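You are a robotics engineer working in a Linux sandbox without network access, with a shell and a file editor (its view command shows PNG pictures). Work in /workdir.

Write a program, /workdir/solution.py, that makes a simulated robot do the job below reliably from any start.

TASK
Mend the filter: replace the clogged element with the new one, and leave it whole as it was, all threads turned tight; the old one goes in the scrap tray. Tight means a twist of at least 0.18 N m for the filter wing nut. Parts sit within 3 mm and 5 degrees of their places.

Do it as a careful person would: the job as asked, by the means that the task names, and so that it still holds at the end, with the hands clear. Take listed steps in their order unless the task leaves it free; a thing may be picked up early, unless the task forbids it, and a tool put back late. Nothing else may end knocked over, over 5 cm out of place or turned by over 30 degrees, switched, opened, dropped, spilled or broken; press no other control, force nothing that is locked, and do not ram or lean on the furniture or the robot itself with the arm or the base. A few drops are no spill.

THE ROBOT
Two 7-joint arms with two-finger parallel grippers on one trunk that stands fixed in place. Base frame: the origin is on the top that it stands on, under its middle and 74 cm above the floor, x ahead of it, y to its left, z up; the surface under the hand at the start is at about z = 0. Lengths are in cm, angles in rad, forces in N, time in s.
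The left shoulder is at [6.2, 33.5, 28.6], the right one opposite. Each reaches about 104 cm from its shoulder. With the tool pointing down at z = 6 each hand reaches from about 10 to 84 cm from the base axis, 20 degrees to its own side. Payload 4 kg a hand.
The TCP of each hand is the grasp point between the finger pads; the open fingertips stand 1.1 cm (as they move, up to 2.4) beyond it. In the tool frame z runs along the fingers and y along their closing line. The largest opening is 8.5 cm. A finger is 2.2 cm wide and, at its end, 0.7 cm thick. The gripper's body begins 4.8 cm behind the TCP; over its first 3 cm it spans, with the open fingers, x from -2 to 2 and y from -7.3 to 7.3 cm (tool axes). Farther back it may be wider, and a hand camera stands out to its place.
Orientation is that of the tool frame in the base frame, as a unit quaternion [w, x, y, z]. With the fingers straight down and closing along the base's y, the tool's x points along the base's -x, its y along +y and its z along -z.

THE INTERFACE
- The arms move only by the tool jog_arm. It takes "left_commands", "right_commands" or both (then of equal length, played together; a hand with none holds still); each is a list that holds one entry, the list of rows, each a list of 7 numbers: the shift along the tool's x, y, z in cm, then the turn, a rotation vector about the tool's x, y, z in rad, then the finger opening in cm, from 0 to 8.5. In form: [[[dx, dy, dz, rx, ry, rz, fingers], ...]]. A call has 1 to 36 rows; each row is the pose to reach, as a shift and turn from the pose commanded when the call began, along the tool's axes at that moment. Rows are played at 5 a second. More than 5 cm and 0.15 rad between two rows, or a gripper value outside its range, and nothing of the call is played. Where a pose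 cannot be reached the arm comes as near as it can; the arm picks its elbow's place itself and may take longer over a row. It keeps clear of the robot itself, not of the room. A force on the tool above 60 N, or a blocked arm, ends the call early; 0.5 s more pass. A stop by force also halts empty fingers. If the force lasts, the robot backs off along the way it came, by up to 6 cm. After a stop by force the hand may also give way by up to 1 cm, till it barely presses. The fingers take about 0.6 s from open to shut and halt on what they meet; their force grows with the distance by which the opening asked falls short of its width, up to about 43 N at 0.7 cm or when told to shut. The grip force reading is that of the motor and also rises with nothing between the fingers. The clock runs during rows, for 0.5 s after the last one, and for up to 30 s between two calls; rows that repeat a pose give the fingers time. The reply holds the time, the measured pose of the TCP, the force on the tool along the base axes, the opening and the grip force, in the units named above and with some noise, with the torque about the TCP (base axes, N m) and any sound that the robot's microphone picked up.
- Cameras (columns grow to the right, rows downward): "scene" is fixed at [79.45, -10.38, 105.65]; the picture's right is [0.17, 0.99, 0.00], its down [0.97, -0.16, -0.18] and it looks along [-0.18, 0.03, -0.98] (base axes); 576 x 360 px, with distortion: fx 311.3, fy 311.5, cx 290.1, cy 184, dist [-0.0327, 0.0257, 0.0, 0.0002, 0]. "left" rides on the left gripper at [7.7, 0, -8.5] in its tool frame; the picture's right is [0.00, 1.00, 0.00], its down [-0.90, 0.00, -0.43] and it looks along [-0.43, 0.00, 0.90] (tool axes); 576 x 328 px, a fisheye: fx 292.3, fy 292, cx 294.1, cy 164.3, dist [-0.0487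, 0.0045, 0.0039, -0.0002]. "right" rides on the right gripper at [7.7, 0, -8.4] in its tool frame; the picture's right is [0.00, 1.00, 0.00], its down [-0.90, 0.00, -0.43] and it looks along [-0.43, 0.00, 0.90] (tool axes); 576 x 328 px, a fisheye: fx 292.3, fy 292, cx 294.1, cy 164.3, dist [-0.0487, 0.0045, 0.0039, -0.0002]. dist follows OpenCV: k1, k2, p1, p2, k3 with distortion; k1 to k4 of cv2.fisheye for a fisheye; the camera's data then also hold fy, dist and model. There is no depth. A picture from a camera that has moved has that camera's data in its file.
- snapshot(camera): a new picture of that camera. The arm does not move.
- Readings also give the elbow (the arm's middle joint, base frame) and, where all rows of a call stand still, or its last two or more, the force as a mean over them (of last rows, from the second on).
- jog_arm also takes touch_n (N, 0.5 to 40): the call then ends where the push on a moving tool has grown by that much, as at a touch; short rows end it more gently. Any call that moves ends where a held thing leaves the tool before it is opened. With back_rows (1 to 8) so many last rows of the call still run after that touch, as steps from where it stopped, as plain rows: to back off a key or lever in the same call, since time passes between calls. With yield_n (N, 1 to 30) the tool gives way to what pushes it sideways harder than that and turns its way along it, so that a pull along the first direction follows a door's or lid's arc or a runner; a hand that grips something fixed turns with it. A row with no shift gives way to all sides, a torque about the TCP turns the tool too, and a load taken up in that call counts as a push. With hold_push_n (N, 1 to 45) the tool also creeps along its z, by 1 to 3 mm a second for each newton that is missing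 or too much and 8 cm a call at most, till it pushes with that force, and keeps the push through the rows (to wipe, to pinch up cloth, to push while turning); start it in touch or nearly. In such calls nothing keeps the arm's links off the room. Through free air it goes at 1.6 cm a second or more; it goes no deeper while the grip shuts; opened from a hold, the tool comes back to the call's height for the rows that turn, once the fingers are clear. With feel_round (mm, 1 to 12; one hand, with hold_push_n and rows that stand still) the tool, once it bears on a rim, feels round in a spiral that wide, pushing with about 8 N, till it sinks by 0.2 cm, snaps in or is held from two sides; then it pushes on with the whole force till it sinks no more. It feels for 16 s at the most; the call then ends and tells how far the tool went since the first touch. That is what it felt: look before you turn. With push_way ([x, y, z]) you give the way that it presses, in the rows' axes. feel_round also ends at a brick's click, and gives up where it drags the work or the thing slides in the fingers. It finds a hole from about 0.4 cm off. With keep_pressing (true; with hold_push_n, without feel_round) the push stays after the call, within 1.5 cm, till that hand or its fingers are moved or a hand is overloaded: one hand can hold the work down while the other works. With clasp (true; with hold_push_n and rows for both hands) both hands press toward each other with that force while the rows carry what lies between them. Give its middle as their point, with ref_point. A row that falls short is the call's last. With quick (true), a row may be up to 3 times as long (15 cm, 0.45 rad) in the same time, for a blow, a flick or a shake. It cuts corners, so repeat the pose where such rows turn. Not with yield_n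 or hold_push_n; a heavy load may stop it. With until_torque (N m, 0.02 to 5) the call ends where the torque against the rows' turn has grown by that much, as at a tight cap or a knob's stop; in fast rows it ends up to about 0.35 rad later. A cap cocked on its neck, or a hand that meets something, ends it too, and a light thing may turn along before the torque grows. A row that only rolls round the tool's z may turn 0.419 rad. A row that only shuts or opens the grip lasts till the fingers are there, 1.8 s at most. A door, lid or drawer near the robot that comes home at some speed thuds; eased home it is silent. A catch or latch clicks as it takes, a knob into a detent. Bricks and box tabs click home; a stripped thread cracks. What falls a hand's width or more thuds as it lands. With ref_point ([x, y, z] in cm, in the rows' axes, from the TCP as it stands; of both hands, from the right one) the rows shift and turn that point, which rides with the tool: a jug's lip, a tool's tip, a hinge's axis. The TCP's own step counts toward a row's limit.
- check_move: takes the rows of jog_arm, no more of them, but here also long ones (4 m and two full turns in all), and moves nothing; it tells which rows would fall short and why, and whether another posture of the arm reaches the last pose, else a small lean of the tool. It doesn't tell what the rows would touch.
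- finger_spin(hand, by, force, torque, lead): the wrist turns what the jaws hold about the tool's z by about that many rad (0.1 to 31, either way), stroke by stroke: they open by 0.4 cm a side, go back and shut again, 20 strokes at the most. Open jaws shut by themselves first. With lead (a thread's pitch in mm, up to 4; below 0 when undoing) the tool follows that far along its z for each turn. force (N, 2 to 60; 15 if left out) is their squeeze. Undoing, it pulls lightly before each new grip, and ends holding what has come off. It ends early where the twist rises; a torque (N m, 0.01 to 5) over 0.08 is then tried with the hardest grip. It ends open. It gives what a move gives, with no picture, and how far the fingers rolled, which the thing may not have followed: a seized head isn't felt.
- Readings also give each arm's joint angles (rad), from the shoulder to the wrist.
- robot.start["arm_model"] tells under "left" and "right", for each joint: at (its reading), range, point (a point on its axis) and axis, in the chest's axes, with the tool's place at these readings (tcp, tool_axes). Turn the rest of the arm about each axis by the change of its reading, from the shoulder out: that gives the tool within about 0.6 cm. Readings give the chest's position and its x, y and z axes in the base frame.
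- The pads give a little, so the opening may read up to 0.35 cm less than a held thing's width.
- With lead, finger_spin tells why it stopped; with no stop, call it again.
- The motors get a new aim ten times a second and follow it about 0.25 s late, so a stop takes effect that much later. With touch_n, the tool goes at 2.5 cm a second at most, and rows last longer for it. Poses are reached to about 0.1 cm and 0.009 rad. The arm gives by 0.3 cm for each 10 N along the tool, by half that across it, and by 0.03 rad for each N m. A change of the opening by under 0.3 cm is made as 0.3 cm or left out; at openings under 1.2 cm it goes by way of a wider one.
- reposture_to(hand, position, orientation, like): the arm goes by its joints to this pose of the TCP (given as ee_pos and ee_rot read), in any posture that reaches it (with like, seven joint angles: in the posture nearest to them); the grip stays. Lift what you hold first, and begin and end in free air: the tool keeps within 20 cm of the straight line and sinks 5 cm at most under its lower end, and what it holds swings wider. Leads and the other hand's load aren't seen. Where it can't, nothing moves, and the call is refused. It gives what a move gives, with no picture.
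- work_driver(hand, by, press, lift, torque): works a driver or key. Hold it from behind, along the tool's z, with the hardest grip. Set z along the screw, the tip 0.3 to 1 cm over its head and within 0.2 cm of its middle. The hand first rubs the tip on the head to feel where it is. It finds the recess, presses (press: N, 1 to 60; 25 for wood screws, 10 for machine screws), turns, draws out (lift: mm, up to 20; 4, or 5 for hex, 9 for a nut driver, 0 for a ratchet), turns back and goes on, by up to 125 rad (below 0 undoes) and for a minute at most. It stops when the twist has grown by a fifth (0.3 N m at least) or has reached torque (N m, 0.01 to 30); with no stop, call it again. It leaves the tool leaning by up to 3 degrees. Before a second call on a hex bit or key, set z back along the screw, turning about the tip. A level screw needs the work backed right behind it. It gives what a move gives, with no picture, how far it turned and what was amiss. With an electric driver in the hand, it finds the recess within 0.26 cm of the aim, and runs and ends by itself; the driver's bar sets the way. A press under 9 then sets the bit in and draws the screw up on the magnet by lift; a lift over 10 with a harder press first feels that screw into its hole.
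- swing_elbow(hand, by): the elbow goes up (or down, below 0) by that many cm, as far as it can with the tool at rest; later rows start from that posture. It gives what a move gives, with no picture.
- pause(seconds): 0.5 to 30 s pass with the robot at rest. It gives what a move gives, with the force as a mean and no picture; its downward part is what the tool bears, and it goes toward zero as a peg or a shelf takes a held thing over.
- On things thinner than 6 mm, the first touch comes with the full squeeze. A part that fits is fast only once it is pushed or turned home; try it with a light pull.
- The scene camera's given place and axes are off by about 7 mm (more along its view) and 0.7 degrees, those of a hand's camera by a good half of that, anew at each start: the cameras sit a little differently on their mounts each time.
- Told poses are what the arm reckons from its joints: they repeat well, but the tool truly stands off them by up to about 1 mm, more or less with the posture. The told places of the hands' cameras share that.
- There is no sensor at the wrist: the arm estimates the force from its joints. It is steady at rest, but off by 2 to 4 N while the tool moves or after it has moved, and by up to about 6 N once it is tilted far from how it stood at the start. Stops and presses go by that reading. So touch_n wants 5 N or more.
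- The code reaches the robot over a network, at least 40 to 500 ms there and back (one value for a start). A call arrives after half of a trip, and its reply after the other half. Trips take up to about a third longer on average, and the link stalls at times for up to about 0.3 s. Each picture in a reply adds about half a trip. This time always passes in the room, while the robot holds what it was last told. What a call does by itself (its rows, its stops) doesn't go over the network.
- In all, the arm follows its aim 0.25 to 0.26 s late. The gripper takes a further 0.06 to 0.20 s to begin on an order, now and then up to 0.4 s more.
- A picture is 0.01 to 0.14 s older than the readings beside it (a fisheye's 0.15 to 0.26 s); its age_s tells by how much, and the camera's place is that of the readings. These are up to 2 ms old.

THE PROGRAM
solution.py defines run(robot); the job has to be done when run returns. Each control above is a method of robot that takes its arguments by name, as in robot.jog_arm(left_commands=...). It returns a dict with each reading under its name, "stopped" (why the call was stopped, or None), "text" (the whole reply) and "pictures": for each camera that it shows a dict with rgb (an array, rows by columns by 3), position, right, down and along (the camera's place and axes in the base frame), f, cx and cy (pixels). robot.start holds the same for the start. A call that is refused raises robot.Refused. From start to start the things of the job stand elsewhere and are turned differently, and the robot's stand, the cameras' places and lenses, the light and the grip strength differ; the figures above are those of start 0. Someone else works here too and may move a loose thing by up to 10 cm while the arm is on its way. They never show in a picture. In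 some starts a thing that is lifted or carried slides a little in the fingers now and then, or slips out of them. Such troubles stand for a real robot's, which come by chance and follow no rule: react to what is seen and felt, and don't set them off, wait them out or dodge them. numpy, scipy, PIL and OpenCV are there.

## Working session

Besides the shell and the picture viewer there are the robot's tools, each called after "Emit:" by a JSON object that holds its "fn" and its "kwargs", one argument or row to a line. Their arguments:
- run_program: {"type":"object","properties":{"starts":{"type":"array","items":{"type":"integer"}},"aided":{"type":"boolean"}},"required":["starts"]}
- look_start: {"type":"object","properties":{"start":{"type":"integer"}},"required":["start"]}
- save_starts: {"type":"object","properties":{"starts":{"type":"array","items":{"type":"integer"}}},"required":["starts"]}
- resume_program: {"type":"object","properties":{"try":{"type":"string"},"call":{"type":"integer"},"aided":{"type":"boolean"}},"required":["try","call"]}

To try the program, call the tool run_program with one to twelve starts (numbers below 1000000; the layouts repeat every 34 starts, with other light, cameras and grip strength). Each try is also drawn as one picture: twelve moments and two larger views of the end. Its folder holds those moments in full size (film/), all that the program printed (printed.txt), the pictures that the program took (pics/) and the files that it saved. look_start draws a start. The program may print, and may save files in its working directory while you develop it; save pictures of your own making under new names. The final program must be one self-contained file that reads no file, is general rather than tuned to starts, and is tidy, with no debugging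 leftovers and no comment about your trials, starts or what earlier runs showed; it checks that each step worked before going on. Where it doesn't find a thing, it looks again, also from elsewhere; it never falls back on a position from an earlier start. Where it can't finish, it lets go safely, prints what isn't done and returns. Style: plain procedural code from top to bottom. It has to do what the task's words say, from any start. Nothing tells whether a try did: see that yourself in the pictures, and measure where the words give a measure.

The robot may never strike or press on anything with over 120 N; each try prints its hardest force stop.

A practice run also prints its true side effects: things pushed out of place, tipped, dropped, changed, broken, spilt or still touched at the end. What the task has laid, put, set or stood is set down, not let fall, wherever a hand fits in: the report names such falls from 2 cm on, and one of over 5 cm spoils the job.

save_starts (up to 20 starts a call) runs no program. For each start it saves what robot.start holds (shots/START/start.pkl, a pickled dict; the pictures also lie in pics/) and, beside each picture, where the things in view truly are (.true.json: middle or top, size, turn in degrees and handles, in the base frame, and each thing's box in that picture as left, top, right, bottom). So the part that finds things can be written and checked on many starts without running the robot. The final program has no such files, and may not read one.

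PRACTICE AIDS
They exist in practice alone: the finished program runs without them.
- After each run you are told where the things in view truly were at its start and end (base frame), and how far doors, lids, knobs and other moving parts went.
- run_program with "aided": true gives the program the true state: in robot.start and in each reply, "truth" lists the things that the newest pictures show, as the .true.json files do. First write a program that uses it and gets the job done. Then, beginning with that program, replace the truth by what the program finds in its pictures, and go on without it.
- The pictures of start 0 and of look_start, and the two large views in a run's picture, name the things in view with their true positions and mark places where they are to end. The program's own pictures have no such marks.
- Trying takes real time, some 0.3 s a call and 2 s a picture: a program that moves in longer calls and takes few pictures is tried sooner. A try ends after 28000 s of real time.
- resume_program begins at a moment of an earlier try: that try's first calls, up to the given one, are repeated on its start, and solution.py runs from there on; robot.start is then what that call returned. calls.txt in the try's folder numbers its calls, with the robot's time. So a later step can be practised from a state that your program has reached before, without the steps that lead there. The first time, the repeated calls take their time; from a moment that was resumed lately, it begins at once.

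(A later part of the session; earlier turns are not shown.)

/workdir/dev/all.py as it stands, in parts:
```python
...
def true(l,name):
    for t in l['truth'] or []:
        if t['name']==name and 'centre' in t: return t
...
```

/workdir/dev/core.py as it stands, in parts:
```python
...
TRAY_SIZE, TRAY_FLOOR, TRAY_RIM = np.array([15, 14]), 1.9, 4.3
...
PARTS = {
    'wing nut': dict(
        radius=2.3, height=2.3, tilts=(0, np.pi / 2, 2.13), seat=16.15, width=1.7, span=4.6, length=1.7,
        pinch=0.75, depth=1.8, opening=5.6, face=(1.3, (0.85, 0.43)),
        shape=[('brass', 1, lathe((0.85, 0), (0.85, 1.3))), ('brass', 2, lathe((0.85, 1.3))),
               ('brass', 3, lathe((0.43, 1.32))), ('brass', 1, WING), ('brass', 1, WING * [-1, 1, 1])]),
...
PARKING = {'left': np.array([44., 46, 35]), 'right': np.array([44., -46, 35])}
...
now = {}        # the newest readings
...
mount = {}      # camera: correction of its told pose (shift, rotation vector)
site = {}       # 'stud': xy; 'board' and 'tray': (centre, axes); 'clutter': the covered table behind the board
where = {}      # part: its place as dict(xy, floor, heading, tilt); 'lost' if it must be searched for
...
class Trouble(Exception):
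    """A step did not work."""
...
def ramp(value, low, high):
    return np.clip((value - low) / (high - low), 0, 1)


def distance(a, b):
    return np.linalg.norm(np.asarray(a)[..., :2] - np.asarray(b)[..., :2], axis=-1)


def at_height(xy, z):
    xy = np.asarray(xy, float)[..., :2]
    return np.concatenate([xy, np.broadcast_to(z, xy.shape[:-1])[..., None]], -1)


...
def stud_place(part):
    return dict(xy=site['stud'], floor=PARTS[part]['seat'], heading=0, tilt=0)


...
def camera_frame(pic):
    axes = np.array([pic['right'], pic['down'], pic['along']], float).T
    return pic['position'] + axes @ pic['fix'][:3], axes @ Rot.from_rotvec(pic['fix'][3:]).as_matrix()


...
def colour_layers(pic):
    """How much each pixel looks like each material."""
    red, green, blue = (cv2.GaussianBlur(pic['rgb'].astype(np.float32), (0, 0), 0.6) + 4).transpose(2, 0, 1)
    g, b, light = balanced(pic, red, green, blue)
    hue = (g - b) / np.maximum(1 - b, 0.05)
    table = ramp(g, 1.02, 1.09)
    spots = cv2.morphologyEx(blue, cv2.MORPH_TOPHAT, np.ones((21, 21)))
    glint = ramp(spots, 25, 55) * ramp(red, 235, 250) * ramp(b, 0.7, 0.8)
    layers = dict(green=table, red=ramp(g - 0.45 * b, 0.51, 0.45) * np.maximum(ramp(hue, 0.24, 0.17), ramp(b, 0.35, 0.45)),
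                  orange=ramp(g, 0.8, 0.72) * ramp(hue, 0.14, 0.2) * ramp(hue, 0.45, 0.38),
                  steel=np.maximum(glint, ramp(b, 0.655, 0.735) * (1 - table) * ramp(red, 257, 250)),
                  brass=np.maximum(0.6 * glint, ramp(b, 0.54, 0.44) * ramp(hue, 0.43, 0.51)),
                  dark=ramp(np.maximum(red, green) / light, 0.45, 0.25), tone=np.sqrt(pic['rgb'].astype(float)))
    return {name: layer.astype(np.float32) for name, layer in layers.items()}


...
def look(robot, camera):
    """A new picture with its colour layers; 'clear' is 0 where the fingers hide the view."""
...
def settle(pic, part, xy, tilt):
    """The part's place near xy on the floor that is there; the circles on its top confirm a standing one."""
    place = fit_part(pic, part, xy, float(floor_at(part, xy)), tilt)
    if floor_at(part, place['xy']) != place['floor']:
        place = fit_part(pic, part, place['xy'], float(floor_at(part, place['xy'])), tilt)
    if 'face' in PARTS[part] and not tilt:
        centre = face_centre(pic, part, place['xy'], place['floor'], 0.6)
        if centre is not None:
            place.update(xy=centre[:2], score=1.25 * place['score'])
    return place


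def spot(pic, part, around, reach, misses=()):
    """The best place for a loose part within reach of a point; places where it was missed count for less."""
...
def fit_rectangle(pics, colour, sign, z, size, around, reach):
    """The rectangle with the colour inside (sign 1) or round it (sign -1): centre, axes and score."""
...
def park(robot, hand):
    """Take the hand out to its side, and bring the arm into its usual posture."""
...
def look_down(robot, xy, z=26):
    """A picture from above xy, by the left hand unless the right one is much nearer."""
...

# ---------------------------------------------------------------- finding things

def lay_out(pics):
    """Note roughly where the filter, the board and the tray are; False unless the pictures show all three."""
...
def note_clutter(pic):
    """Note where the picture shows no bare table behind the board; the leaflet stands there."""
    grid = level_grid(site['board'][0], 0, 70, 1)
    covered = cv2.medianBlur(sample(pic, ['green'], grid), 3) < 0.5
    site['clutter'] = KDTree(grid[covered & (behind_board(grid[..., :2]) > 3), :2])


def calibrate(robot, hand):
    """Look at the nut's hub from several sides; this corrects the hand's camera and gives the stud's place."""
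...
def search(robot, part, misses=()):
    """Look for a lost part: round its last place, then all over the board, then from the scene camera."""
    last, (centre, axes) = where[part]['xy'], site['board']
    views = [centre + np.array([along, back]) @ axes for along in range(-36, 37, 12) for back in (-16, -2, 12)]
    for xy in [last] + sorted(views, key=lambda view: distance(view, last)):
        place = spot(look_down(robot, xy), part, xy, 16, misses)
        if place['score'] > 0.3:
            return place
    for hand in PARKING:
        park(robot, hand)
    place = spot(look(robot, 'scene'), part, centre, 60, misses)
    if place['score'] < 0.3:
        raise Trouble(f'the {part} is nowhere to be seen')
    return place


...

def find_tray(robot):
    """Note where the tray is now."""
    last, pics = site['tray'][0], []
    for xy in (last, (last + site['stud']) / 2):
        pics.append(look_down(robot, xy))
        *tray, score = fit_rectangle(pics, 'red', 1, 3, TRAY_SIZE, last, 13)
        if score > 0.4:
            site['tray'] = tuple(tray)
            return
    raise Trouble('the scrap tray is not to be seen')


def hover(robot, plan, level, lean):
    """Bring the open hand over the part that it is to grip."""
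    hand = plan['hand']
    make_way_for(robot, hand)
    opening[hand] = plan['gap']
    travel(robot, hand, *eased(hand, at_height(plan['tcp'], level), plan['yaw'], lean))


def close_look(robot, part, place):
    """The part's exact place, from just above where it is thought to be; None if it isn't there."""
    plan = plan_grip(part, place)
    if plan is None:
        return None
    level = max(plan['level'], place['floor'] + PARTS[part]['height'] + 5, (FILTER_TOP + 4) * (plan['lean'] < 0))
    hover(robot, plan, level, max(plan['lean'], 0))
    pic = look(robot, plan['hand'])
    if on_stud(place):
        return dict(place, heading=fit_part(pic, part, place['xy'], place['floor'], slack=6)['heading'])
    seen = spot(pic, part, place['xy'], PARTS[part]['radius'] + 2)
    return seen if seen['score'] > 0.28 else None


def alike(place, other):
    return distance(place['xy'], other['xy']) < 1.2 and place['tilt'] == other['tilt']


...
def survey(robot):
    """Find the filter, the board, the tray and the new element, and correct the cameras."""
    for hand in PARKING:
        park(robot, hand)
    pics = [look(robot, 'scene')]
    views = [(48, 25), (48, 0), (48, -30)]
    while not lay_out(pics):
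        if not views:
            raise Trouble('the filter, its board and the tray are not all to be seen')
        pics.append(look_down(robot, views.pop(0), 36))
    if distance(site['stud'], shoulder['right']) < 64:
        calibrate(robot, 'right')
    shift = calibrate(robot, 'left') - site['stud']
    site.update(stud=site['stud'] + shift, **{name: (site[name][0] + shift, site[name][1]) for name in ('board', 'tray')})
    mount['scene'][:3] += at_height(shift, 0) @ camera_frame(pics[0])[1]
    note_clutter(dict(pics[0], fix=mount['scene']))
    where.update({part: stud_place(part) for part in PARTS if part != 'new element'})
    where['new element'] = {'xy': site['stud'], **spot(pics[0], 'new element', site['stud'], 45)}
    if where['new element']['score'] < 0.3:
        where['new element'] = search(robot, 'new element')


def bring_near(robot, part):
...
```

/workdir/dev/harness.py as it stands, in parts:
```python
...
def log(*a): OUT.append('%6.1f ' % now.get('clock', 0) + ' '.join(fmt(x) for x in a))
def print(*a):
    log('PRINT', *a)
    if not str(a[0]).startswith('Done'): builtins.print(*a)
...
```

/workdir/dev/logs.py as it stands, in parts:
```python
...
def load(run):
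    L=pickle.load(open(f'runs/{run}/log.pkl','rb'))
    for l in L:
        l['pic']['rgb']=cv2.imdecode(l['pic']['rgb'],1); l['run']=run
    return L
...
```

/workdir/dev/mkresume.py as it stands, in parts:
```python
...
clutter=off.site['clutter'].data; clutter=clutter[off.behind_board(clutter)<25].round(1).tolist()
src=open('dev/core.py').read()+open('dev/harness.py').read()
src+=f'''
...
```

```bash
cd /workdir && python3 - <<'EOF'
s=open('dev/core.py').read()
a=s.index("    hue = (g - b) / np.maximum(1 - b, 0.05)"); b=s.index("    return {name: layer.astype")
new='''    table, warm, yellow = ramp(g, 1.02, 1.09), ramp(g - 0.45 * b, 0.51, 0.45), g - b
    spots = cv2.morphologyEx(blue, cv2.MORPH_TOPHAT, np.ones((21, 21)))
    glint = ramp(spots, 25, 55) * ramp(red, 235, 250) * ramp(b, 0.7, 0.8)
    layers = dict(green=table, red=warm * ramp(yellow, 0.16, 0.11),
                  orange=warm * ramp(yellow, 0.09, 0.13) * ramp(yellow, 0.33, 0.27),
                  steel=np.maximum(glint, ramp(b, 0.655, 0.735) * (1 - table) * ramp(red, 257, 250)),
                  brass=np.maximum(0.6 * glint, ramp(b, 0.54, 0.44) * ramp(g - 0.53 * b, 0.43, 0.51)),
                  dark=ramp(np.maximum(red, green) / light, 0.45, 0.25), tone=np.sqrt(pic['rgb'].astype(float)))
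'''
s=s[:a]+new+s[b:]
s=s.replace("score=1.25 * place['score'])","score=place['score'] + 0.08)")
s=s.replace("return seen if seen['score'] > 0.28 else None","return seen if seen['score'] > 0.28 or (seen['score'] > 0.2 and alike(seen, place)) else None")
open('dev/core.py','w').write(s)
EOF
cat > dev/bench2.py <<'EOF'
"""lay_out + first spot on saved starts"""
import sys,importlib,pickle,time,json,glob,os; sys.path.insert(0,'/workdir/dev')
import numpy as np, cv2
from multiprocessing import Pool
cv2.setNumThreads(1)
C=importlib.import_module(sys.argv[1] if len(sys.argv)>1 else 'core')
np.set_printoptions(precision=2,suppress=True,linewidth=200)
class Fake:
    def __init__(s,p): s.p=p
    def snapshot(s,camera): return {'pictures':{camera:s.p}}
def truth(st):
    T={}
    for cam in ('scene','left','right'):
        for t in json.load(open(f'shots/{st}/pics/000_{cam}.true.json'))['things']:
            if 'centre' in t: T[t['name']]=t
    return T
SC=[]; fr=C.fit_rectangle
def spy(*a):
    r=fr(*a); SC.append(r[2]); return r
C.fit_rectangle=spy
def one(job):
    name,st=job; T=truth(st); SC.clear()
    if name=='shot': raw=pickle.load(open(f'shots/{st}/start.pkl','rb'))['pictures']['scene']
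    else:
        raw=dict(pickle.load(open(f'runs/{name}/log.pkl','rb'))[0]['pic']); raw['rgb']=cv2.imdecode(raw['rgb'],1); raw.pop('fix')
    C.site.clear(); C.where.clear(); C.mount['scene']=np.zeros(6)
    p=C.look(Fake(raw),'scene'); ok=C.lay_out([p])
    if not ok: return (0,9,9,9,0,9,*(SC+[0,0])[:2],0)
    b=T.get('oil filter base') or T['filter canister']; F=np.array(b['centre'][:2]); a=np.radians(b['yaw']); ax=np.array([[np.cos(a),np.sin(a)],[-np.sin(a),np.cos(a)]])
    sh=F-C.site['stud']; es=np.hypot(*sh); eb=C.distance(C.site['board'][0]+sh,F+3*ax[1]); ea=abs(C.site['board'][1][1]-ax[1]).max(); et=C.distance(C.site['tray'][0]+sh,F+23.5*ax[0]+8*ax[1])
    p=C.look(Fake(raw),'scene'); C.note_clutter(p); C.where.update({k:C.stud_place(k) for k in C.PARTS if k!='new element'})
    s=C.spot(p,'new element',C.site['stud'],45); en=C.distance(s['xy']+sh,T['new element']['centre']) if s['score'] and 'new element' in T else 9
    return (1,es,eb+30*ea,et,s['score'],en,*SC[:2],C.site['clutter'].query(C.site['board'][0])[0])
if __name__=='__main__':
    jobs=[('shot',int(os.path.basename(d))) for d in sorted(glob.glob('shots/*'))]
    jobs+=[(d[5:],int(d.split('start')[1])%34) for d in sorted(glob.glob('runs/02[3-9]*')+glob.glob('runs/0[3-9]*')) if os.path.exists(d+'/log.pkl')]
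    t0=time.time()
    with Pool(2) as P: R=np.array(P.map(one,jobs,2),float)
    ok=R[:,0]>0; print('lay_out ok',ok.sum(),len(R),[(j,r[6:8]) for j,r in zip(jobs,R) if not r[0]])
    for i,n in enumerate(['stud','board','tray','new score','new err','board sc','tray sc','clutter d'],1): print(n,np.percentile(R[ok,i],[0,5,50,95,100]))
    for j,r in zip(jobs,R):
        if r[0] and (r[1]>2.5 or r[2]>2.5 or r[3]>2 or r[4]<0.33 or r[5]>1.5): print(j,r)
    print(time.time()-t0)
EOF
timeout 570 python3 dev/bench2.py; timeout 570 python3 dev/bench.py close,tray,heading 0
```

```text
lay_out ok 144 146 [(('shot', 2043), array([0.71, 0.36])), (('shot', 2118), array([0.76, 0.39]))]
stud [0.09 0.24 0.97 2.02 2.63]
board [0.   0.13 0.5  1.24 1.98]
tray [0.   0.   0.5  1.12 1.8 ]
new score [0.49 0.52 0.64 0.72 0.76]
new err [0.03 0.07 0.22 0.62 0.97]
board sc [0.62 0.65 0.81 0.89 0.95]
tray sc [0.66 0.81 0.98 0.99 1.  ]
clutter d [18.03 18.15 22.28 24.52 25.18]
('shot', 2089) [ 1.    2.63  1.54  1.8   0.71  0.62  0.63  0.86 18.03]
152.4351451396942
('close', 'canister', 'absent') 2/2 score [0.18 0.18 0.18 0.18 0.18] err 0.00
('close', 'canister', 'lying') 8/9 score [0.55 0.56 0.62 0.73 0.79] err 0.26
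('close', 'canister', 'up') 37/37 score [0.42 0.47 0.62 0.71 0.75] err 0.04
('close', 'new element', 'absent') 1/1 score [0.26 0.26 0.26 0.26 0.26] err 0.00
('close', 'new element', 'lying') 7/7 score [0.51 0.51 0.55 0.6  0.63] err 0.07
('close', 'new element', 'up') 88/88 score [0.54 0.62 0.74 0.83 0.89] err 0.05
('close', 'old element', 'absent') 1/2 score [0.25 0.25 0.28 0.3  0.3 ] err 0.00
('close', 'old element', 'lying') 4/5 score [0.42 0.44 0.49 0.57 0.63] err 0.34
('close', 'old element', 'up') 7/7 score [0.37 0.39 0.53 0.73 0.8 ] err 0.05
('close', 'spring', 'absent') 19/24 score [0.   0.11 0.23 0.35 0.4 ] err 0.00
('close', 'spring', 'lying') 2/2 score [0.41 0.41 0.42 0.44 0.44] err 0.14
('close', 'spring', 'up') 37/37 score [0.36 0.42 0.5  0.54 0.56] err 0.06
('close', 'wing nut', 'absent') 10/10 score [0.   0.   0.18 0.19 0.21] err 0.00
('close', 'wing nut', 'lying') 22/24 score [0.39 0.46 0.66 0.72 0.75] err 0.16
('close', 'wing nut', 'up') 34/34 score [0.48 0.59 0.74 0.82 0.87] err 0.04
('heading', '', 'up') 71/71 score [0.37 0.47 0.61 0.72 0.75] err 0.00
('tray', '', 'up') 43/43 score [0.55 0.79 0.92 0.99 1.  ] err 0.31
BAD 4 020_10/59 old el s0.49 e1.2 T; 020_12/44 wing n s0.68 e0.2 T; 020_16/26 wing n s0.65 e0.3 T; 022_2/53 canist s0.55 e0.7
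107 s
```

```bash
cd /workdir && python3 - <<'EOF'
s=open('dev/core.py').read()
old=s[s.index("    shift = calibrate(robot, 'left') - site['stud']"):s.index("    if where['new element']['score'] < 0.3:")]
new='''    shift = calibrate(robot, 'left') - site['stud']
    site['stud'] = site['stud'] + shift
    site.update({name: (site[name][0] + shift, site[name][1]) for name in ('board', 'tray')})
    mount['scene'][:3] += at_height(shift, 0) @ camera_frame(pics[0])[1]
    scene = dict(pics[0], fix=mount['scene'])
    scene.update(colour_layers(scene))
    note_clutter(scene)
    where.update({part: stud_place(part) for part in PARTS if part != 'new element'})
    where['new element'] = {'xy': site['stud'], **spot(scene, 'new element', site['stud'], 45)}
'''
s=s.replace(old,new)
old=s[s.index("def find_tray(robot):"):s.index("def hover(")]
new='''def look_over_all(robot):
    """A picture from the scene camera, with both hands out of the way."""
    for hand in PARKING:
        park(robot, hand)
    return look(robot, 'scene')


def find_tray(robot):
    """Note where the tray is now."""
    last = site['tray'][0]
    for view in (last, (last + site['stud']) / 2, None):
        pic = look_over_all(robot) if view is None else look_down(robot, view)
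        *tray, score = fit_rectangle([pic], 'red', 1, 3, TRAY_SIZE, last, 13)
        if score > 0.4:
            site['tray'] = tuple(tray)
            return
    raise Trouble('the scrap tray is not to be seen')


'''
s=s.replace(old,new)
# move look_over_all next to look_down
blk=s[s.index("def look_over_all(robot):"):s.index("def find_tray(robot):")]
s=s.replace(blk,'')
s=s.replace("# ---------------------------------------------------------------- finding things",blk+"# ---------------------------------------------------------------- finding things")
old="""    for hand in PARKING:
        park(robot, hand)
    place = spot(look(robot, 'scene'), part, centre, 60, misses)
"""
assert old in s
s=s.replace(old,"    place = spot(look_over_all(robot), part, centre, 60, misses)\n")
old="""    for hand in PARKING:
        park(robot, hand)
    pics = [look(robot, 'scene')]
    views = [(48, 25), (48, 0), (48, -30)]
"""
assert old in s
s=s.replace(old,"    pics, views = [look_over_all(robot)], [(48, 25), (48, 0), (48, -30)]\n")
open('dev/core.py','w').write(s)
EOF
timeout 570 python3 dev/bench.py search 0 core_v5; timeout 570 python3 dev/bench.py search 0
```

```text
('search', 'canister', 'absent') 11/15 score [0.   0.14 0.24 0.37 0.41] err 0.00
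('search', 'canister', 'lying') 6/8 score [0.36 0.38 0.59 0.69 0.69] err 0.30
('search', 'canister', 'up') 9/9 score [0.35 0.5  0.74 0.82 0.83] err 0.09
('search', 'new element', 'absent') 67/68 score [0.12 0.15 0.19 0.25 0.35] err 0.00
('search', 'new element', 'lying') 2/4 score [0.18 0.29 0.58 0.68 0.71] err 7.10
('search', 'new element', 'up') 13/13 score [0.57 0.84 0.97 1.04 1.08] err 0.10
('search', 'old element', 'absent') 2/2 score [0.21 0.21 0.22 0.23 0.23] err 0.00
('search', 'old element', 'lying') 4/4 score [0.32 0.33 0.36 0.41 0.42] err 0.41
('search', 'old element', 'up') 2/2 score [0.34 0.36 0.43 0.49 0.51] err 0.09
('search', 'spring', 'absent') 23/46 score [0.13 0.15 0.3  0.36 0.4 ] err 0.00
('search', 'spring', 'lying') 2/4 score [0.29 0.29 0.3  0.38 0.41] err 6.04
('search', 'spring', 'up') 8/9 score [0.3  0.36 0.49 0.53 0.55] err 0.12
('search', 'wing nut', 'absent') 6/8 score [0.   0.05 0.2  0.3  0.31] err 0.00
('search', 'wing nut', 'lying') 21/21 score [0.42 0.45 0.6  0.68 0.71] err 0.11
('search', 'wing nut', 'up') 10/10 score [0.39 0.45 0.54 0.76 0.84] err 0.09
BAD 7 019_10/38 canist s0.52 e1.6; 019_7/29 new el s0.18 e16.2; 020_9/42 canist s0.38 e2.0; 022_14/38 spring s0.29 e21.3; 022_24/46 spring s0.30 e11.9; 022_9/32 spring s0.30 e7.0 T; 023_1023/70 new el s0.54 e14.2 T
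155 s
('search', 'canister', 'absent') 14/15 score [0.   0.13 0.2  0.26 0.35] err 0.00
('search', 'canister', 'lying') 6/8 score [0.37 0.42 0.58 0.69 0.69] err 0.30
('search', 'canister', 'up') 9/9 score [0.37 0.46 0.66 0.71 0.73] err 0.09
('search', 'new element', 'absent') 68/68 score [0.11 0.15 0.19 0.25 0.3 ] err 0.00
('search', 'new element', 'lying') 2/4 score [0.17 0.31 0.67 0.83 0.88] err 1.78
('search', 'new element', 'up') 13/13 score [0.78 0.84 0.86 0.91 0.94] err 0.10
('search', 'old element', 'absent') 2/2 score [0.21 0.21 0.22 0.23 0.23] err 0.00
('search', 'old element', 'lying') 4/4 score [0.32 0.33 0.36 0.41 0.42] err 0.41
('search', 'old element', 'up') 2/2 score [0.36 0.37 0.42 0.48 0.49] err 0.09
('search', 'spring', 'absent') 25/46 score [0.12 0.16 0.29 0.37 0.39] err 0.00
('search', 'spring', 'lying') 1/4 score [0.28 0.29 0.3  0.39 0.42] err 6.07
('search', 'spring', 'up') 8/9 score [0.3  0.37 0.5  0.54 0.55] err 0.14
('search', 'wing nut', 'absent') 6/8 score [0.   0.05 0.21 0.3  0.31] err 0.00
('search', 'wing nut', 'lying') 21/21 score [0.39 0.46 0.6  0.68 0.7 ] err 0.11
('search', 'wing nut', 'up') 10/10 score [0.42 0.45 0.52 0.7  0.75] err 0.09
BAD 8 019_10/38 canist s0.51 e1.6; 019_7/29 new el s0.17 e3.5; 020_14/54 spring s0.28 e0.2; 020_9/42 canist s0.45 e2.0; 022_14/38 spring s0.30 e21.3; 022_24/46 spring s0.31 e11.9; 022_9/32 spring s0.30 e7.0 T; 023_1023/70 new el s0.88 e14.2 T
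151 s
```

```bash
cd /workdir && cp dev/core.py dev/core_v6.py && cat dev/core.py dev/harness.py > solution.py && python3 -c "import ast;ast.parse(open('solution.py').read())"
```

```text
(no output)
```

Emit:
{"fn": "run_program", "kwargs": {
  "starts": [1032,1033,1034,1035,1036,1037,1038,1039,1040,1041,1042,1043]
}}

```text
start 1032: the program ran to its end; ended at 693 s after 366 calls; force stops 0; side effects: none; picture: runs/029_start1032/film.png
truly, at the start (base frame, cm): new element middle [74.9, -10.5, 4.6], turned -40.0 degrees; filter canister middle [52.0, -0.4, 10.5], turned 135.0 degrees; filter wing nut middle [52.0, -0.4, 16.6], turned 135.0 degrees; scrap tray top [29.7, 10.6, 1.9], turned 135.0 degrees; oil filter leaflet middle [33.7, -32.4, 13.3], turned 122.0 degrees; oil filter base middle [52.0, -0.4, 8.9], turned 135.0 degrees; oil filter parts board middle [49.9, -2.5, 1.1], turned 135.0 degrees; scrap tray middle [29.7, 10.6, 2.9], turned 135.0 degrees
truly, at the end (base frame, cm): filter canister middle [52.0, -0.3, 10.5], turned 134.0 degrees; filter wing nut middle [52.0, -0.3, 16.6], turned -99.0 degrees; clogged element middle [29.4, 10.7, 5.0], turned 127.0 degrees; scrap tray top [29.7, 10.6, 1.9], turned 135.0 degrees; oil filter leaflet middle [33.7, -32.4, 13.3], turned 122.0 degrees
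The wing nut is tight at about 0.58 N m.

start 1033: the program ran to its end; ended at 784 s after 370 calls; force stops 0; side effects: none; picture: runs/029_start1033/film.png
truly, at the start (base frame, cm): new element middle [64.5, -9.3, 4.6], turned -32.0 degrees; filter canister middle [52.0, -0.4, 10.5], turned 135.0 degrees; filter wing nut middle [52.0, -0.4, 16.6], turned 135.0 degrees; scrap tray top [29.7, 10.6, 1.9], turned 135.0 degrees; scrap tray middle [29.7, 10.6, 2.9], turned 135.0 degrees; oil filter leaflet middle [35.8, -32.6, 13.3], turned 138.0 degrees; oil filter base middle [52.0, -0.4, 8.9], turned 135.0 degrees; oil filter parts board middle [49.9, -2.5, 1.1], turned 135.0 degrees
truly, at the end (base frame, cm): filter canister middle [52.0, -0.3, 10.5], turned 134.0 degrees; filter wing nut middle [52.0, -0.3, 16.6], turned -105.0 degrees; clogged element middle [29.4, 10.6, 5.0], turned 128.0 degrees; scrap tray top [29.7, 10.6, 1.9], turned 135.0 degrees; oil filter leaflet middle [35.8, -32.6, 13.3], turned 138.0 degrees
The wing nut is tight at about 0.67 N m.

start 1034: the program ran to its end; ended at 722 s after 390 calls; force stops 0; side effects: none; picture: runs/029_start1034/film.png
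truly, at the start (base frame, cm): new element middle [68.1, -10.9, 4.6], turned 113.0 degrees; filter canister middle [56.5, -7.0, 10.5], turned 90.0 degrees; filter wing nut middle [56.5, -7.0, 16.6], turned 90.0 degrees; scrap tray top [48.5, 16.5, 1.9], turned 90.0 degrees; scrap tray middle [48.5, 16.5, 2.9], turned 90.0 degrees; oil filter leaflet middle [20.6, 2.4, 13.3], turned 101.0 degrees; oil filter base middle [56.5, -7.0, 8.9], turned 90.0 degrees; oil filter parts board middle [53.5, -7.0, 1.1], turned 90.0 degrees
truly, at the end (base frame, cm): filter canister middle [56.5, -6.9, 10.5], turned 89.0 degrees; filter wing nut middle [56.5, -7.0, 16.6], turned -101.0 degrees; clogged element middle [48.0, 16.5, 5.0], turned 107.0 degrees; scrap tray top [48.5, 16.5, 1.9], turned 90.0 degrees; scrap tray middle [48.5, 16.5, 2.9], turned 90.0 degrees
The wing nut is tight at about 0.65 N m.

start 1035: the program ran to its end; ended at 873 s after 453 calls; force stops 0; side effects: none; picture: runs/029_start1035/film.png
truly, at the start (base frame, cm): new element middle [62.2, -19.5, 4.6], turned -139.0 degrees; filter canister middle [51.5, -2.0, 10.5], turned 90.0 degrees; filter wing nut middle [51.5, -2.0, 16.6], turned 90.0 degrees; scrap tray top [43.5, 21.5, 1.9], turned 90.0 degrees; oil filter base middle [51.5, -2.0, 8.9], turned 90.0 degrees; oil filter leaflet middle [20.6, 4.4, 13.3], turned 93.0 degrees; oil filter parts board middle [48.5, -2.0, 1.1], turned 90.0 degrees; scrap tray middle [43.5, 21.5, 2.9], turned 90.0 degrees
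truly, at the end (base frame, cm): filter canister middle [51.6, -2.0, 10.5], turned 85.0 degrees; filter wing nut middle [51.5, -2.0, 16.6], turned -103.0 degrees; clogged element middle [43.5, 21.6, 5.0], turned 111.0 degrees; scrap tray top [43.5, 21.5, 1.9], turned 90.0 degrees; scrap tray middle [43.5, 21.5, 2.9], turned 90.0 degrees
Trouble: the wing nut slipped out of the fingers.
The wing nut is tight at about 0.83 N m.

start 1036: the program ran to its end; ended at 787 s after 369 calls; force stops 0; side effects: none; picture: runs/029_start1036/film.png
truly, at the start (base frame, cm): new element middle [67.1, -9.1, 4.6], turned -172.0 degrees; filter canister middle [56.5, 3.0, 10.5], turned 90.0 degrees; filter wing nut middle [56.5, 3.0, 16.6], turned 90.0 degrees; scrap tray top [48.5, 26.5, 1.9], turned 90.0 degrees; oil filter leaflet middle [19.9, -3.4, 13.3], turned 100.0 degrees; oil filter base middle [56.5, 3.0, 8.9], turned 90.0 degrees; oil filter parts board middle [53.5, 3.0, 1.1], turned 90.0 degrees; scrap tray middle [48.5, 26.5, 2.9], turned 90.0 degrees
truly, at the end (base frame, cm): filter canister middle [56.6, 3.1, 10.5], turned 88.0 degrees; filter wing nut middle [56.5, 3.0, 16.6], turned -95.0 degrees; clogged element middle [48.0, 26.5, 5.0], turned 112.0 degrees; scrap tray top [48.5, 26.5, 1.9], turned 90.0 degrees; scrap tray middle [48.5, 26.5, 2.9], turned 90.0 degrees
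The wing nut is tight at about 0.76 N m.

start 1037: the program ran to its end; ended at 778 s after 399 calls; force stops 0; side effects: none; picture: runs/029_start1037/film.png
truly, at the start (base frame, cm): new element middle [67.7, 0.4, 4.6], turned 113.0 degrees; filter canister middle [52.0, -0.4, 10.5], turned 135.0 degrees; filter wing nut middle [52.0, -0.4, 16.6], turned 135.0 degrees; scrap tray top [29.7, 10.6, 1.9], turned 135.0 degrees; oil filter leaflet middle [27.0, -23.1, 13.3], turned 148.0 degrees; oil filter base middle [52.0, -0.4, 8.9], turned 135.0 degrees; oil filter parts board middle [49.9, -2.5, 1.1], turned 135.0 degrees; scrap tray middle [29.7, 10.6, 2.9], turned 135.0 degrees
truly, at the end (base frame, cm): filter canister middle [52.0, -0.3, 10.5], turned 134.0 degrees; filter wing nut middle [52.0, -0.3, 16.6], turned -110.0 degrees; clogged element middle [29.4, 10.7, 5.0], turned 133.0 degrees; scrap tray top [29.7, 10.6, 1.9], turned 135.0 degrees; oil filter leaflet middle [27.0, -23.1, 13.3], turned 148.0 degrees
The wing nut is tight at about 0.67 N m.

start 1038: the program ran to its end; ended at 859 s after 368 calls; force stops 0; side effects: none; picture: runs/029_start1038/film.png
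truly, at the start (base frame, cm): new element middle [68.4, -13.7, 4.6], turned -31.0 degrees; filter canister middle [56.5, -7.0, 10.5], turned 90.0 degrees; filter wing nut middle [56.5, -7.0, 16.6], turned 90.0 degrees; scrap tray top [48.5, 16.5, 1.9], turned 90.0 degrees; oil filter leaflet middle [21.4, -2.7, 13.3], turned 99.0 degrees; oil filter base middle [56.5, -7.0, 8.9], turned 90.0 degrees; oil filter parts board middle [53.5, -7.0, 1.1], turned 90.0 degrees; scrap tray middle [48.5, 16.5, 2.9], turned 90.0 degrees
truly, at the end (base frame, cm): filter canister middle [56.6, -7.0, 10.5], turned 89.0 degrees; filter wing nut middle [56.5, -7.0, 16.6], turned -99.0 degrees; clogged element middle [48.5, 16.6, 5.0], turned 107.0 degrees; scrap tray top [48.5, 16.5, 1.9], turned 90.0 degrees; scrap tray middle [48.5, 16.5, 2.9], turned 90.0 degrees
The wing nut is tight at about 0.59 N m.

start 1039: the program ran to its end; ended at 643 s after 339 calls; force stops 0; side effects: none; picture: runs/029_start1039/film.png
truly, at the start (base frame, cm): new element middle [67.3, 0.1, 4.6], turned 108.0 degrees; filter canister middle [56.5, 13.0, 10.5], turned 90.0 degrees; filter wing nut middle [56.5, 13.0, 16.6], turned 90.0 degrees; scrap tray top [48.5, 36.5, 1.9], turned 90.0 degrees; oil filter leaflet middle [20.1, 4.3, 13.3], turned 77.0 degrees; scrap tray middle [48.5, 36.5, 2.9], turned 90.0 degrees; oil filter base middle [56.5, 13.0, 8.9], turned 90.0 degrees; oil filter parts board middle [53.5, 13.0, 1.1], turned 90.0 degrees
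truly, at the end (base frame, cm): filter canister middle [56.5, 13.0, 10.5], turned 90.0 degrees; filter wing nut middle [56.5, 13.0, 16.6], turned 95.0 degrees; clogged element middle [48.5, 36.5, 5.0], turned 116.0 degrees; scrap tray top [48.5, 36.5, 1.9], turned 90.0 degrees; scrap tray middle [48.5, 36.5, 2.9], turned 90.0 degrees; mailer leaflet middle [23.3, -76.0, 17.3], turned 90.0 degrees
The wing nut is tight at about 0.56 N m.

start 1040: the program ran to its end; ended at 700 s after 352 calls; force stops 0; side effects: none; picture: runs/029_start1040/film.png
truly, at the start (base frame, cm): new element middle [57.1, 1.6, 4.6], turned -96.0 degrees; filter canister middle [48.4, -3.9, 10.5], turned 135.0 degrees; filter wing nut middle [48.4, -3.9, 16.6], turned 135.0 degrees; scrap tray top [26.2, 7.1, 1.9], turned 135.0 degrees; scrap tray middle [26.2, 7.1, 2.9], turned 135.0 degrees; oil filter leaflet middle [20.0, -20.7, 13.3], turned 137.0 degrees; oil filter base middle [48.4, -3.9, 8.9], turned 135.0 degrees; oil filter parts board middle [46.3, -6.0, 1.1], turned 135.0 degrees
truly, at the end (base frame, cm): filter canister middle [48.5, -3.8, 10.5], turned 134.0 degrees; filter wing nut middle [48.4, -3.9, 16.6], turned -104.0 degrees; clogged element middle [25.9, 7.2, 5.0], turned 124.0 degrees; scrap tray top [26.2, 7.1, 1.9], turned 135.0 degrees; oil filter leaflet middle [20.0, -20.7, 13.3], turned 137.0 degrees
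The wing nut is tight at about 0.67 N m.

start 1041: the program ran to its end; ended at 863 s after 405 calls; force stops 0; side effects: none; picture: runs/029_start1041/film.png
truly, at the start (base frame, cm): new element middle [57.3, -14.6, 4.6], turned -167.0 degrees; filter canister middle [52.0, -0.4, 10.5], turned 135.0 degrees; filter wing nut middle [52.0, -0.4, 16.6], turned 135.0 degrees; scrap tray top [29.7, 10.6, 1.9], turned 135.0 degrees; oil filter leaflet middle [29.9, -28.9, 13.3], turned 123.0 degrees; scrap tray middle [29.7, 10.6, 2.9], turned 135.0 degrees; oil filter base middle [52.0, -0.4, 8.9], turned 135.0 degrees
truly, at the end (base frame, cm): filter canister middle [51.9, -0.3, 10.5], turned 131.0 degrees; filter wing nut middle [52.0, -0.3, 16.6], turned -98.0 degrees; clogged element middle [29.5, 10.7, 5.0], turned 127.0 degrees; scrap tray top [29.7, 10.6, 1.9], turned 135.0 degrees; oil filter leaflet middle [29.9, -28.9, 13.3], turned 123.0 degrees
Trouble: the canister slipped out of the fingers.
Trouble: the wing nut slipped out of the fingers.
The wing nut is tight at about 0.52 N m.

start 1042: the program ran to its end; ended at 818 s after 366 calls; force stops 0; side effects: none; picture: runs/029_start1042/film.png
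truly, at the start (base frame, cm): new element middle [58.1, -32.8, 4.6], turned 126.0 degrees; filter canister middle [56.5, -7.0, 10.5], turned 90.0 degrees; filter wing nut middle [56.5, -7.0, 16.6], turned 90.0 degrees; scrap tray top [48.5, 16.5, 1.9], turned 90.0 degrees; oil filter leaflet middle [19.8, -0.6, 13.3], turned 94.0 degrees; scrap tray middle [48.5, 16.5, 2.9], turned 90.0 degrees; oil filter base middle [56.5, -7.0, 8.9], turned 90.0 degrees; oil filter parts board middle [53.5, -7.0, 1.1], turned 90.0 degrees
truly, at the end (base frame, cm): filter canister middle [56.6, -6.9, 10.5], turned 90.0 degrees; filter wing nut middle [56.5, -7.0, 16.6], turned -103.0 degrees; clogged element middle [48.5, 16.6, 5.0], turned 107.0 degrees; scrap tray top [48.5, 16.5, 1.9], turned 90.0 degrees; scrap tray middle [48.5, 16.5, 2.9], turned 90.0 degrees
The wing nut is tight at about 0.52 N m.

start 1043: the program ran to its end; ended at 864 s after 430 calls; force stops 0; side effects: none; picture: runs/029_start1043/film.png
truly, at the start (base frame, cm): new element middle [72.1, -13.2, 4.6], turned -37.0 degrees; filter canister middle [52.0, -0.4, 10.5], turned 135.0 degrees; filter wing nut middle [52.0, -0.4, 16.6], turned 135.0 degrees; scrap tray top [29.7, 10.6, 1.9], turned 135.0 degrees; oil filter leaflet middle [21.4, -19.5, 13.3], turned 131.0 degrees; scrap tray middle [29.7, 10.6, 2.9], turned 135.0 degrees; oil filter base middle [52.0, -0.4, 8.9], turned 135.0 degrees; oil filter parts board middle [49.9, -2.5, 1.1], turned 135.0 degrees
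truly, at the end (base frame, cm): filter canister middle [52.0, -0.3, 10.5], turned 134.0 degrees; filter wing nut middle [52.0, -0.3, 16.6], turned -95.0 degrees; clogged element middle [29.5, 10.7, 5.0], turned 127.0 degrees; scrap tray top [29.7, 10.6, 1.9], turned 135.0 degrees; oil filter leaflet middle [21.4, -19.5, 13.3], turned 131.0 degrees
Trouble: the new element slipped out of the fingers.
Trouble: the new element slipped out of the fingers.
Trouble: the wing nut slipped out of the fingers.
The wing nut is tight at about 0.57 N m.
```

View /workdir/runs/029_start1043/film.png

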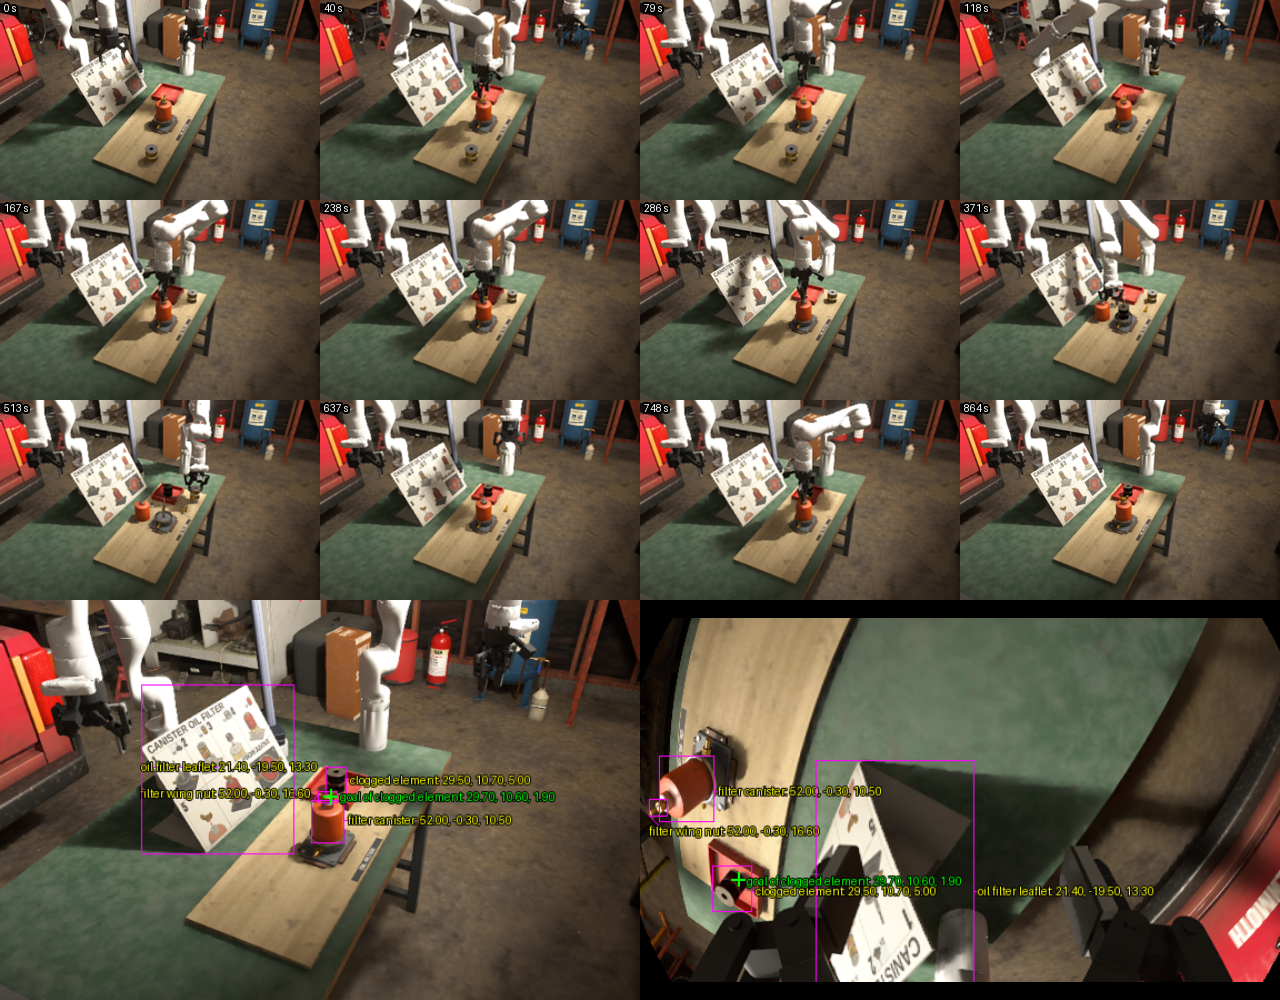

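```bash
cd /workdir && cat runs/029_*/out.txt runs/023_*/out.txt | grep '!!' | sed 's/^ *[0-9.]* *!! //; s/row [0-9]*/row N/; s/) (.*//' | cut -c1-170 | sed 's/[0-9][0-9.]*/N/g' | sort | uniq -c | sort -rn | head -20; ls runs/029_start1043; cat runs/029_start1043/printed.txt; grep -c "grip (.*False" runs/029_*/out.txt; grep -c search runs/029_*/out.txt
```

```text
    200 jog_arm left (stopped in row N (left hand): the force on the tool changed by as much as was asked; the commanded pose now lies on the row's line, as far along as t
     68 jog_arm left (stopped in row N (left hand): the torque grew by the amount asked; the commanded pose is now the measured one
     68 jog_arm left (stopped in row N (left hand): the force on the tool changed by as much as was asked; the commanded pose now lies on the row's line, as far along as th
     30 reposture_to left (
     11 jog_arm right (stopped in row N (right hand): the force on the tool changed by as much as was asked; the commanded pose now lies on the row's line, as far along as 
      8 jog_arm left (stopped in row N (left hand): the held thing left the tool; the commanded pose is now the measured one
      4 jog_arm left (heard: thud stopped in row N (left hand): the held thing left the tool; the commanded pose is now the measured one
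      2  N END {stud=(N -N) board=((N -N
      1 jog_arm right (stopped in row N (right hand): the force on the tool changed by as much as was asked; the commanded pose now lies on the row's line, as far along as t
      1 jog_arm right (heard: thud stopped in row N (right hand): the held thing left the tool; the commanded pose is now the measured one
calls.txt
film
film.png
log.pkl
out.txt
pics
printed.txt
solution.py
Trouble: the new element slipped out of the fingers.
Trouble: the new element slipped out of the fingers.
Trouble: the wing nut slipped out of the fingers.
The wing nut is tight at about 0.57 N m.
runs/029_start1032/out.txt:16
runs/029_start1033/out.txt:16
runs/029_start1034/out.txt:16
runs/029_start1035/out.txt:23
runs/029_start1036/out.txt:16
runs/029_start1037/out.txt:20
runs/029_start1038/out.txt:16
runs/029_start1039/out.txt:16
runs/029_start1040/out.txt:14
runs/029_start1041/out.txt:20
runs/029_start1042/out.txt:16
runs/029_start1043/out.txt:22
runs/029_start1032/out.txt:0
runs/029_start1033/out.txt:0
runs/029_start1034/out.txt:0
runs/029_start1035/out.txt:2
runs/029_start1036/out.txt:0
runs/029_start1037/out.txt:1
runs/029_start1038/out.txt:0
runs/029_start1039/out.txt:0
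runs/029_start1040/out.txt:0
runs/029_start1041/out.txt:1
runs/029_start1042/out.txt:0
runs/029_start1043/out.txt:3
```

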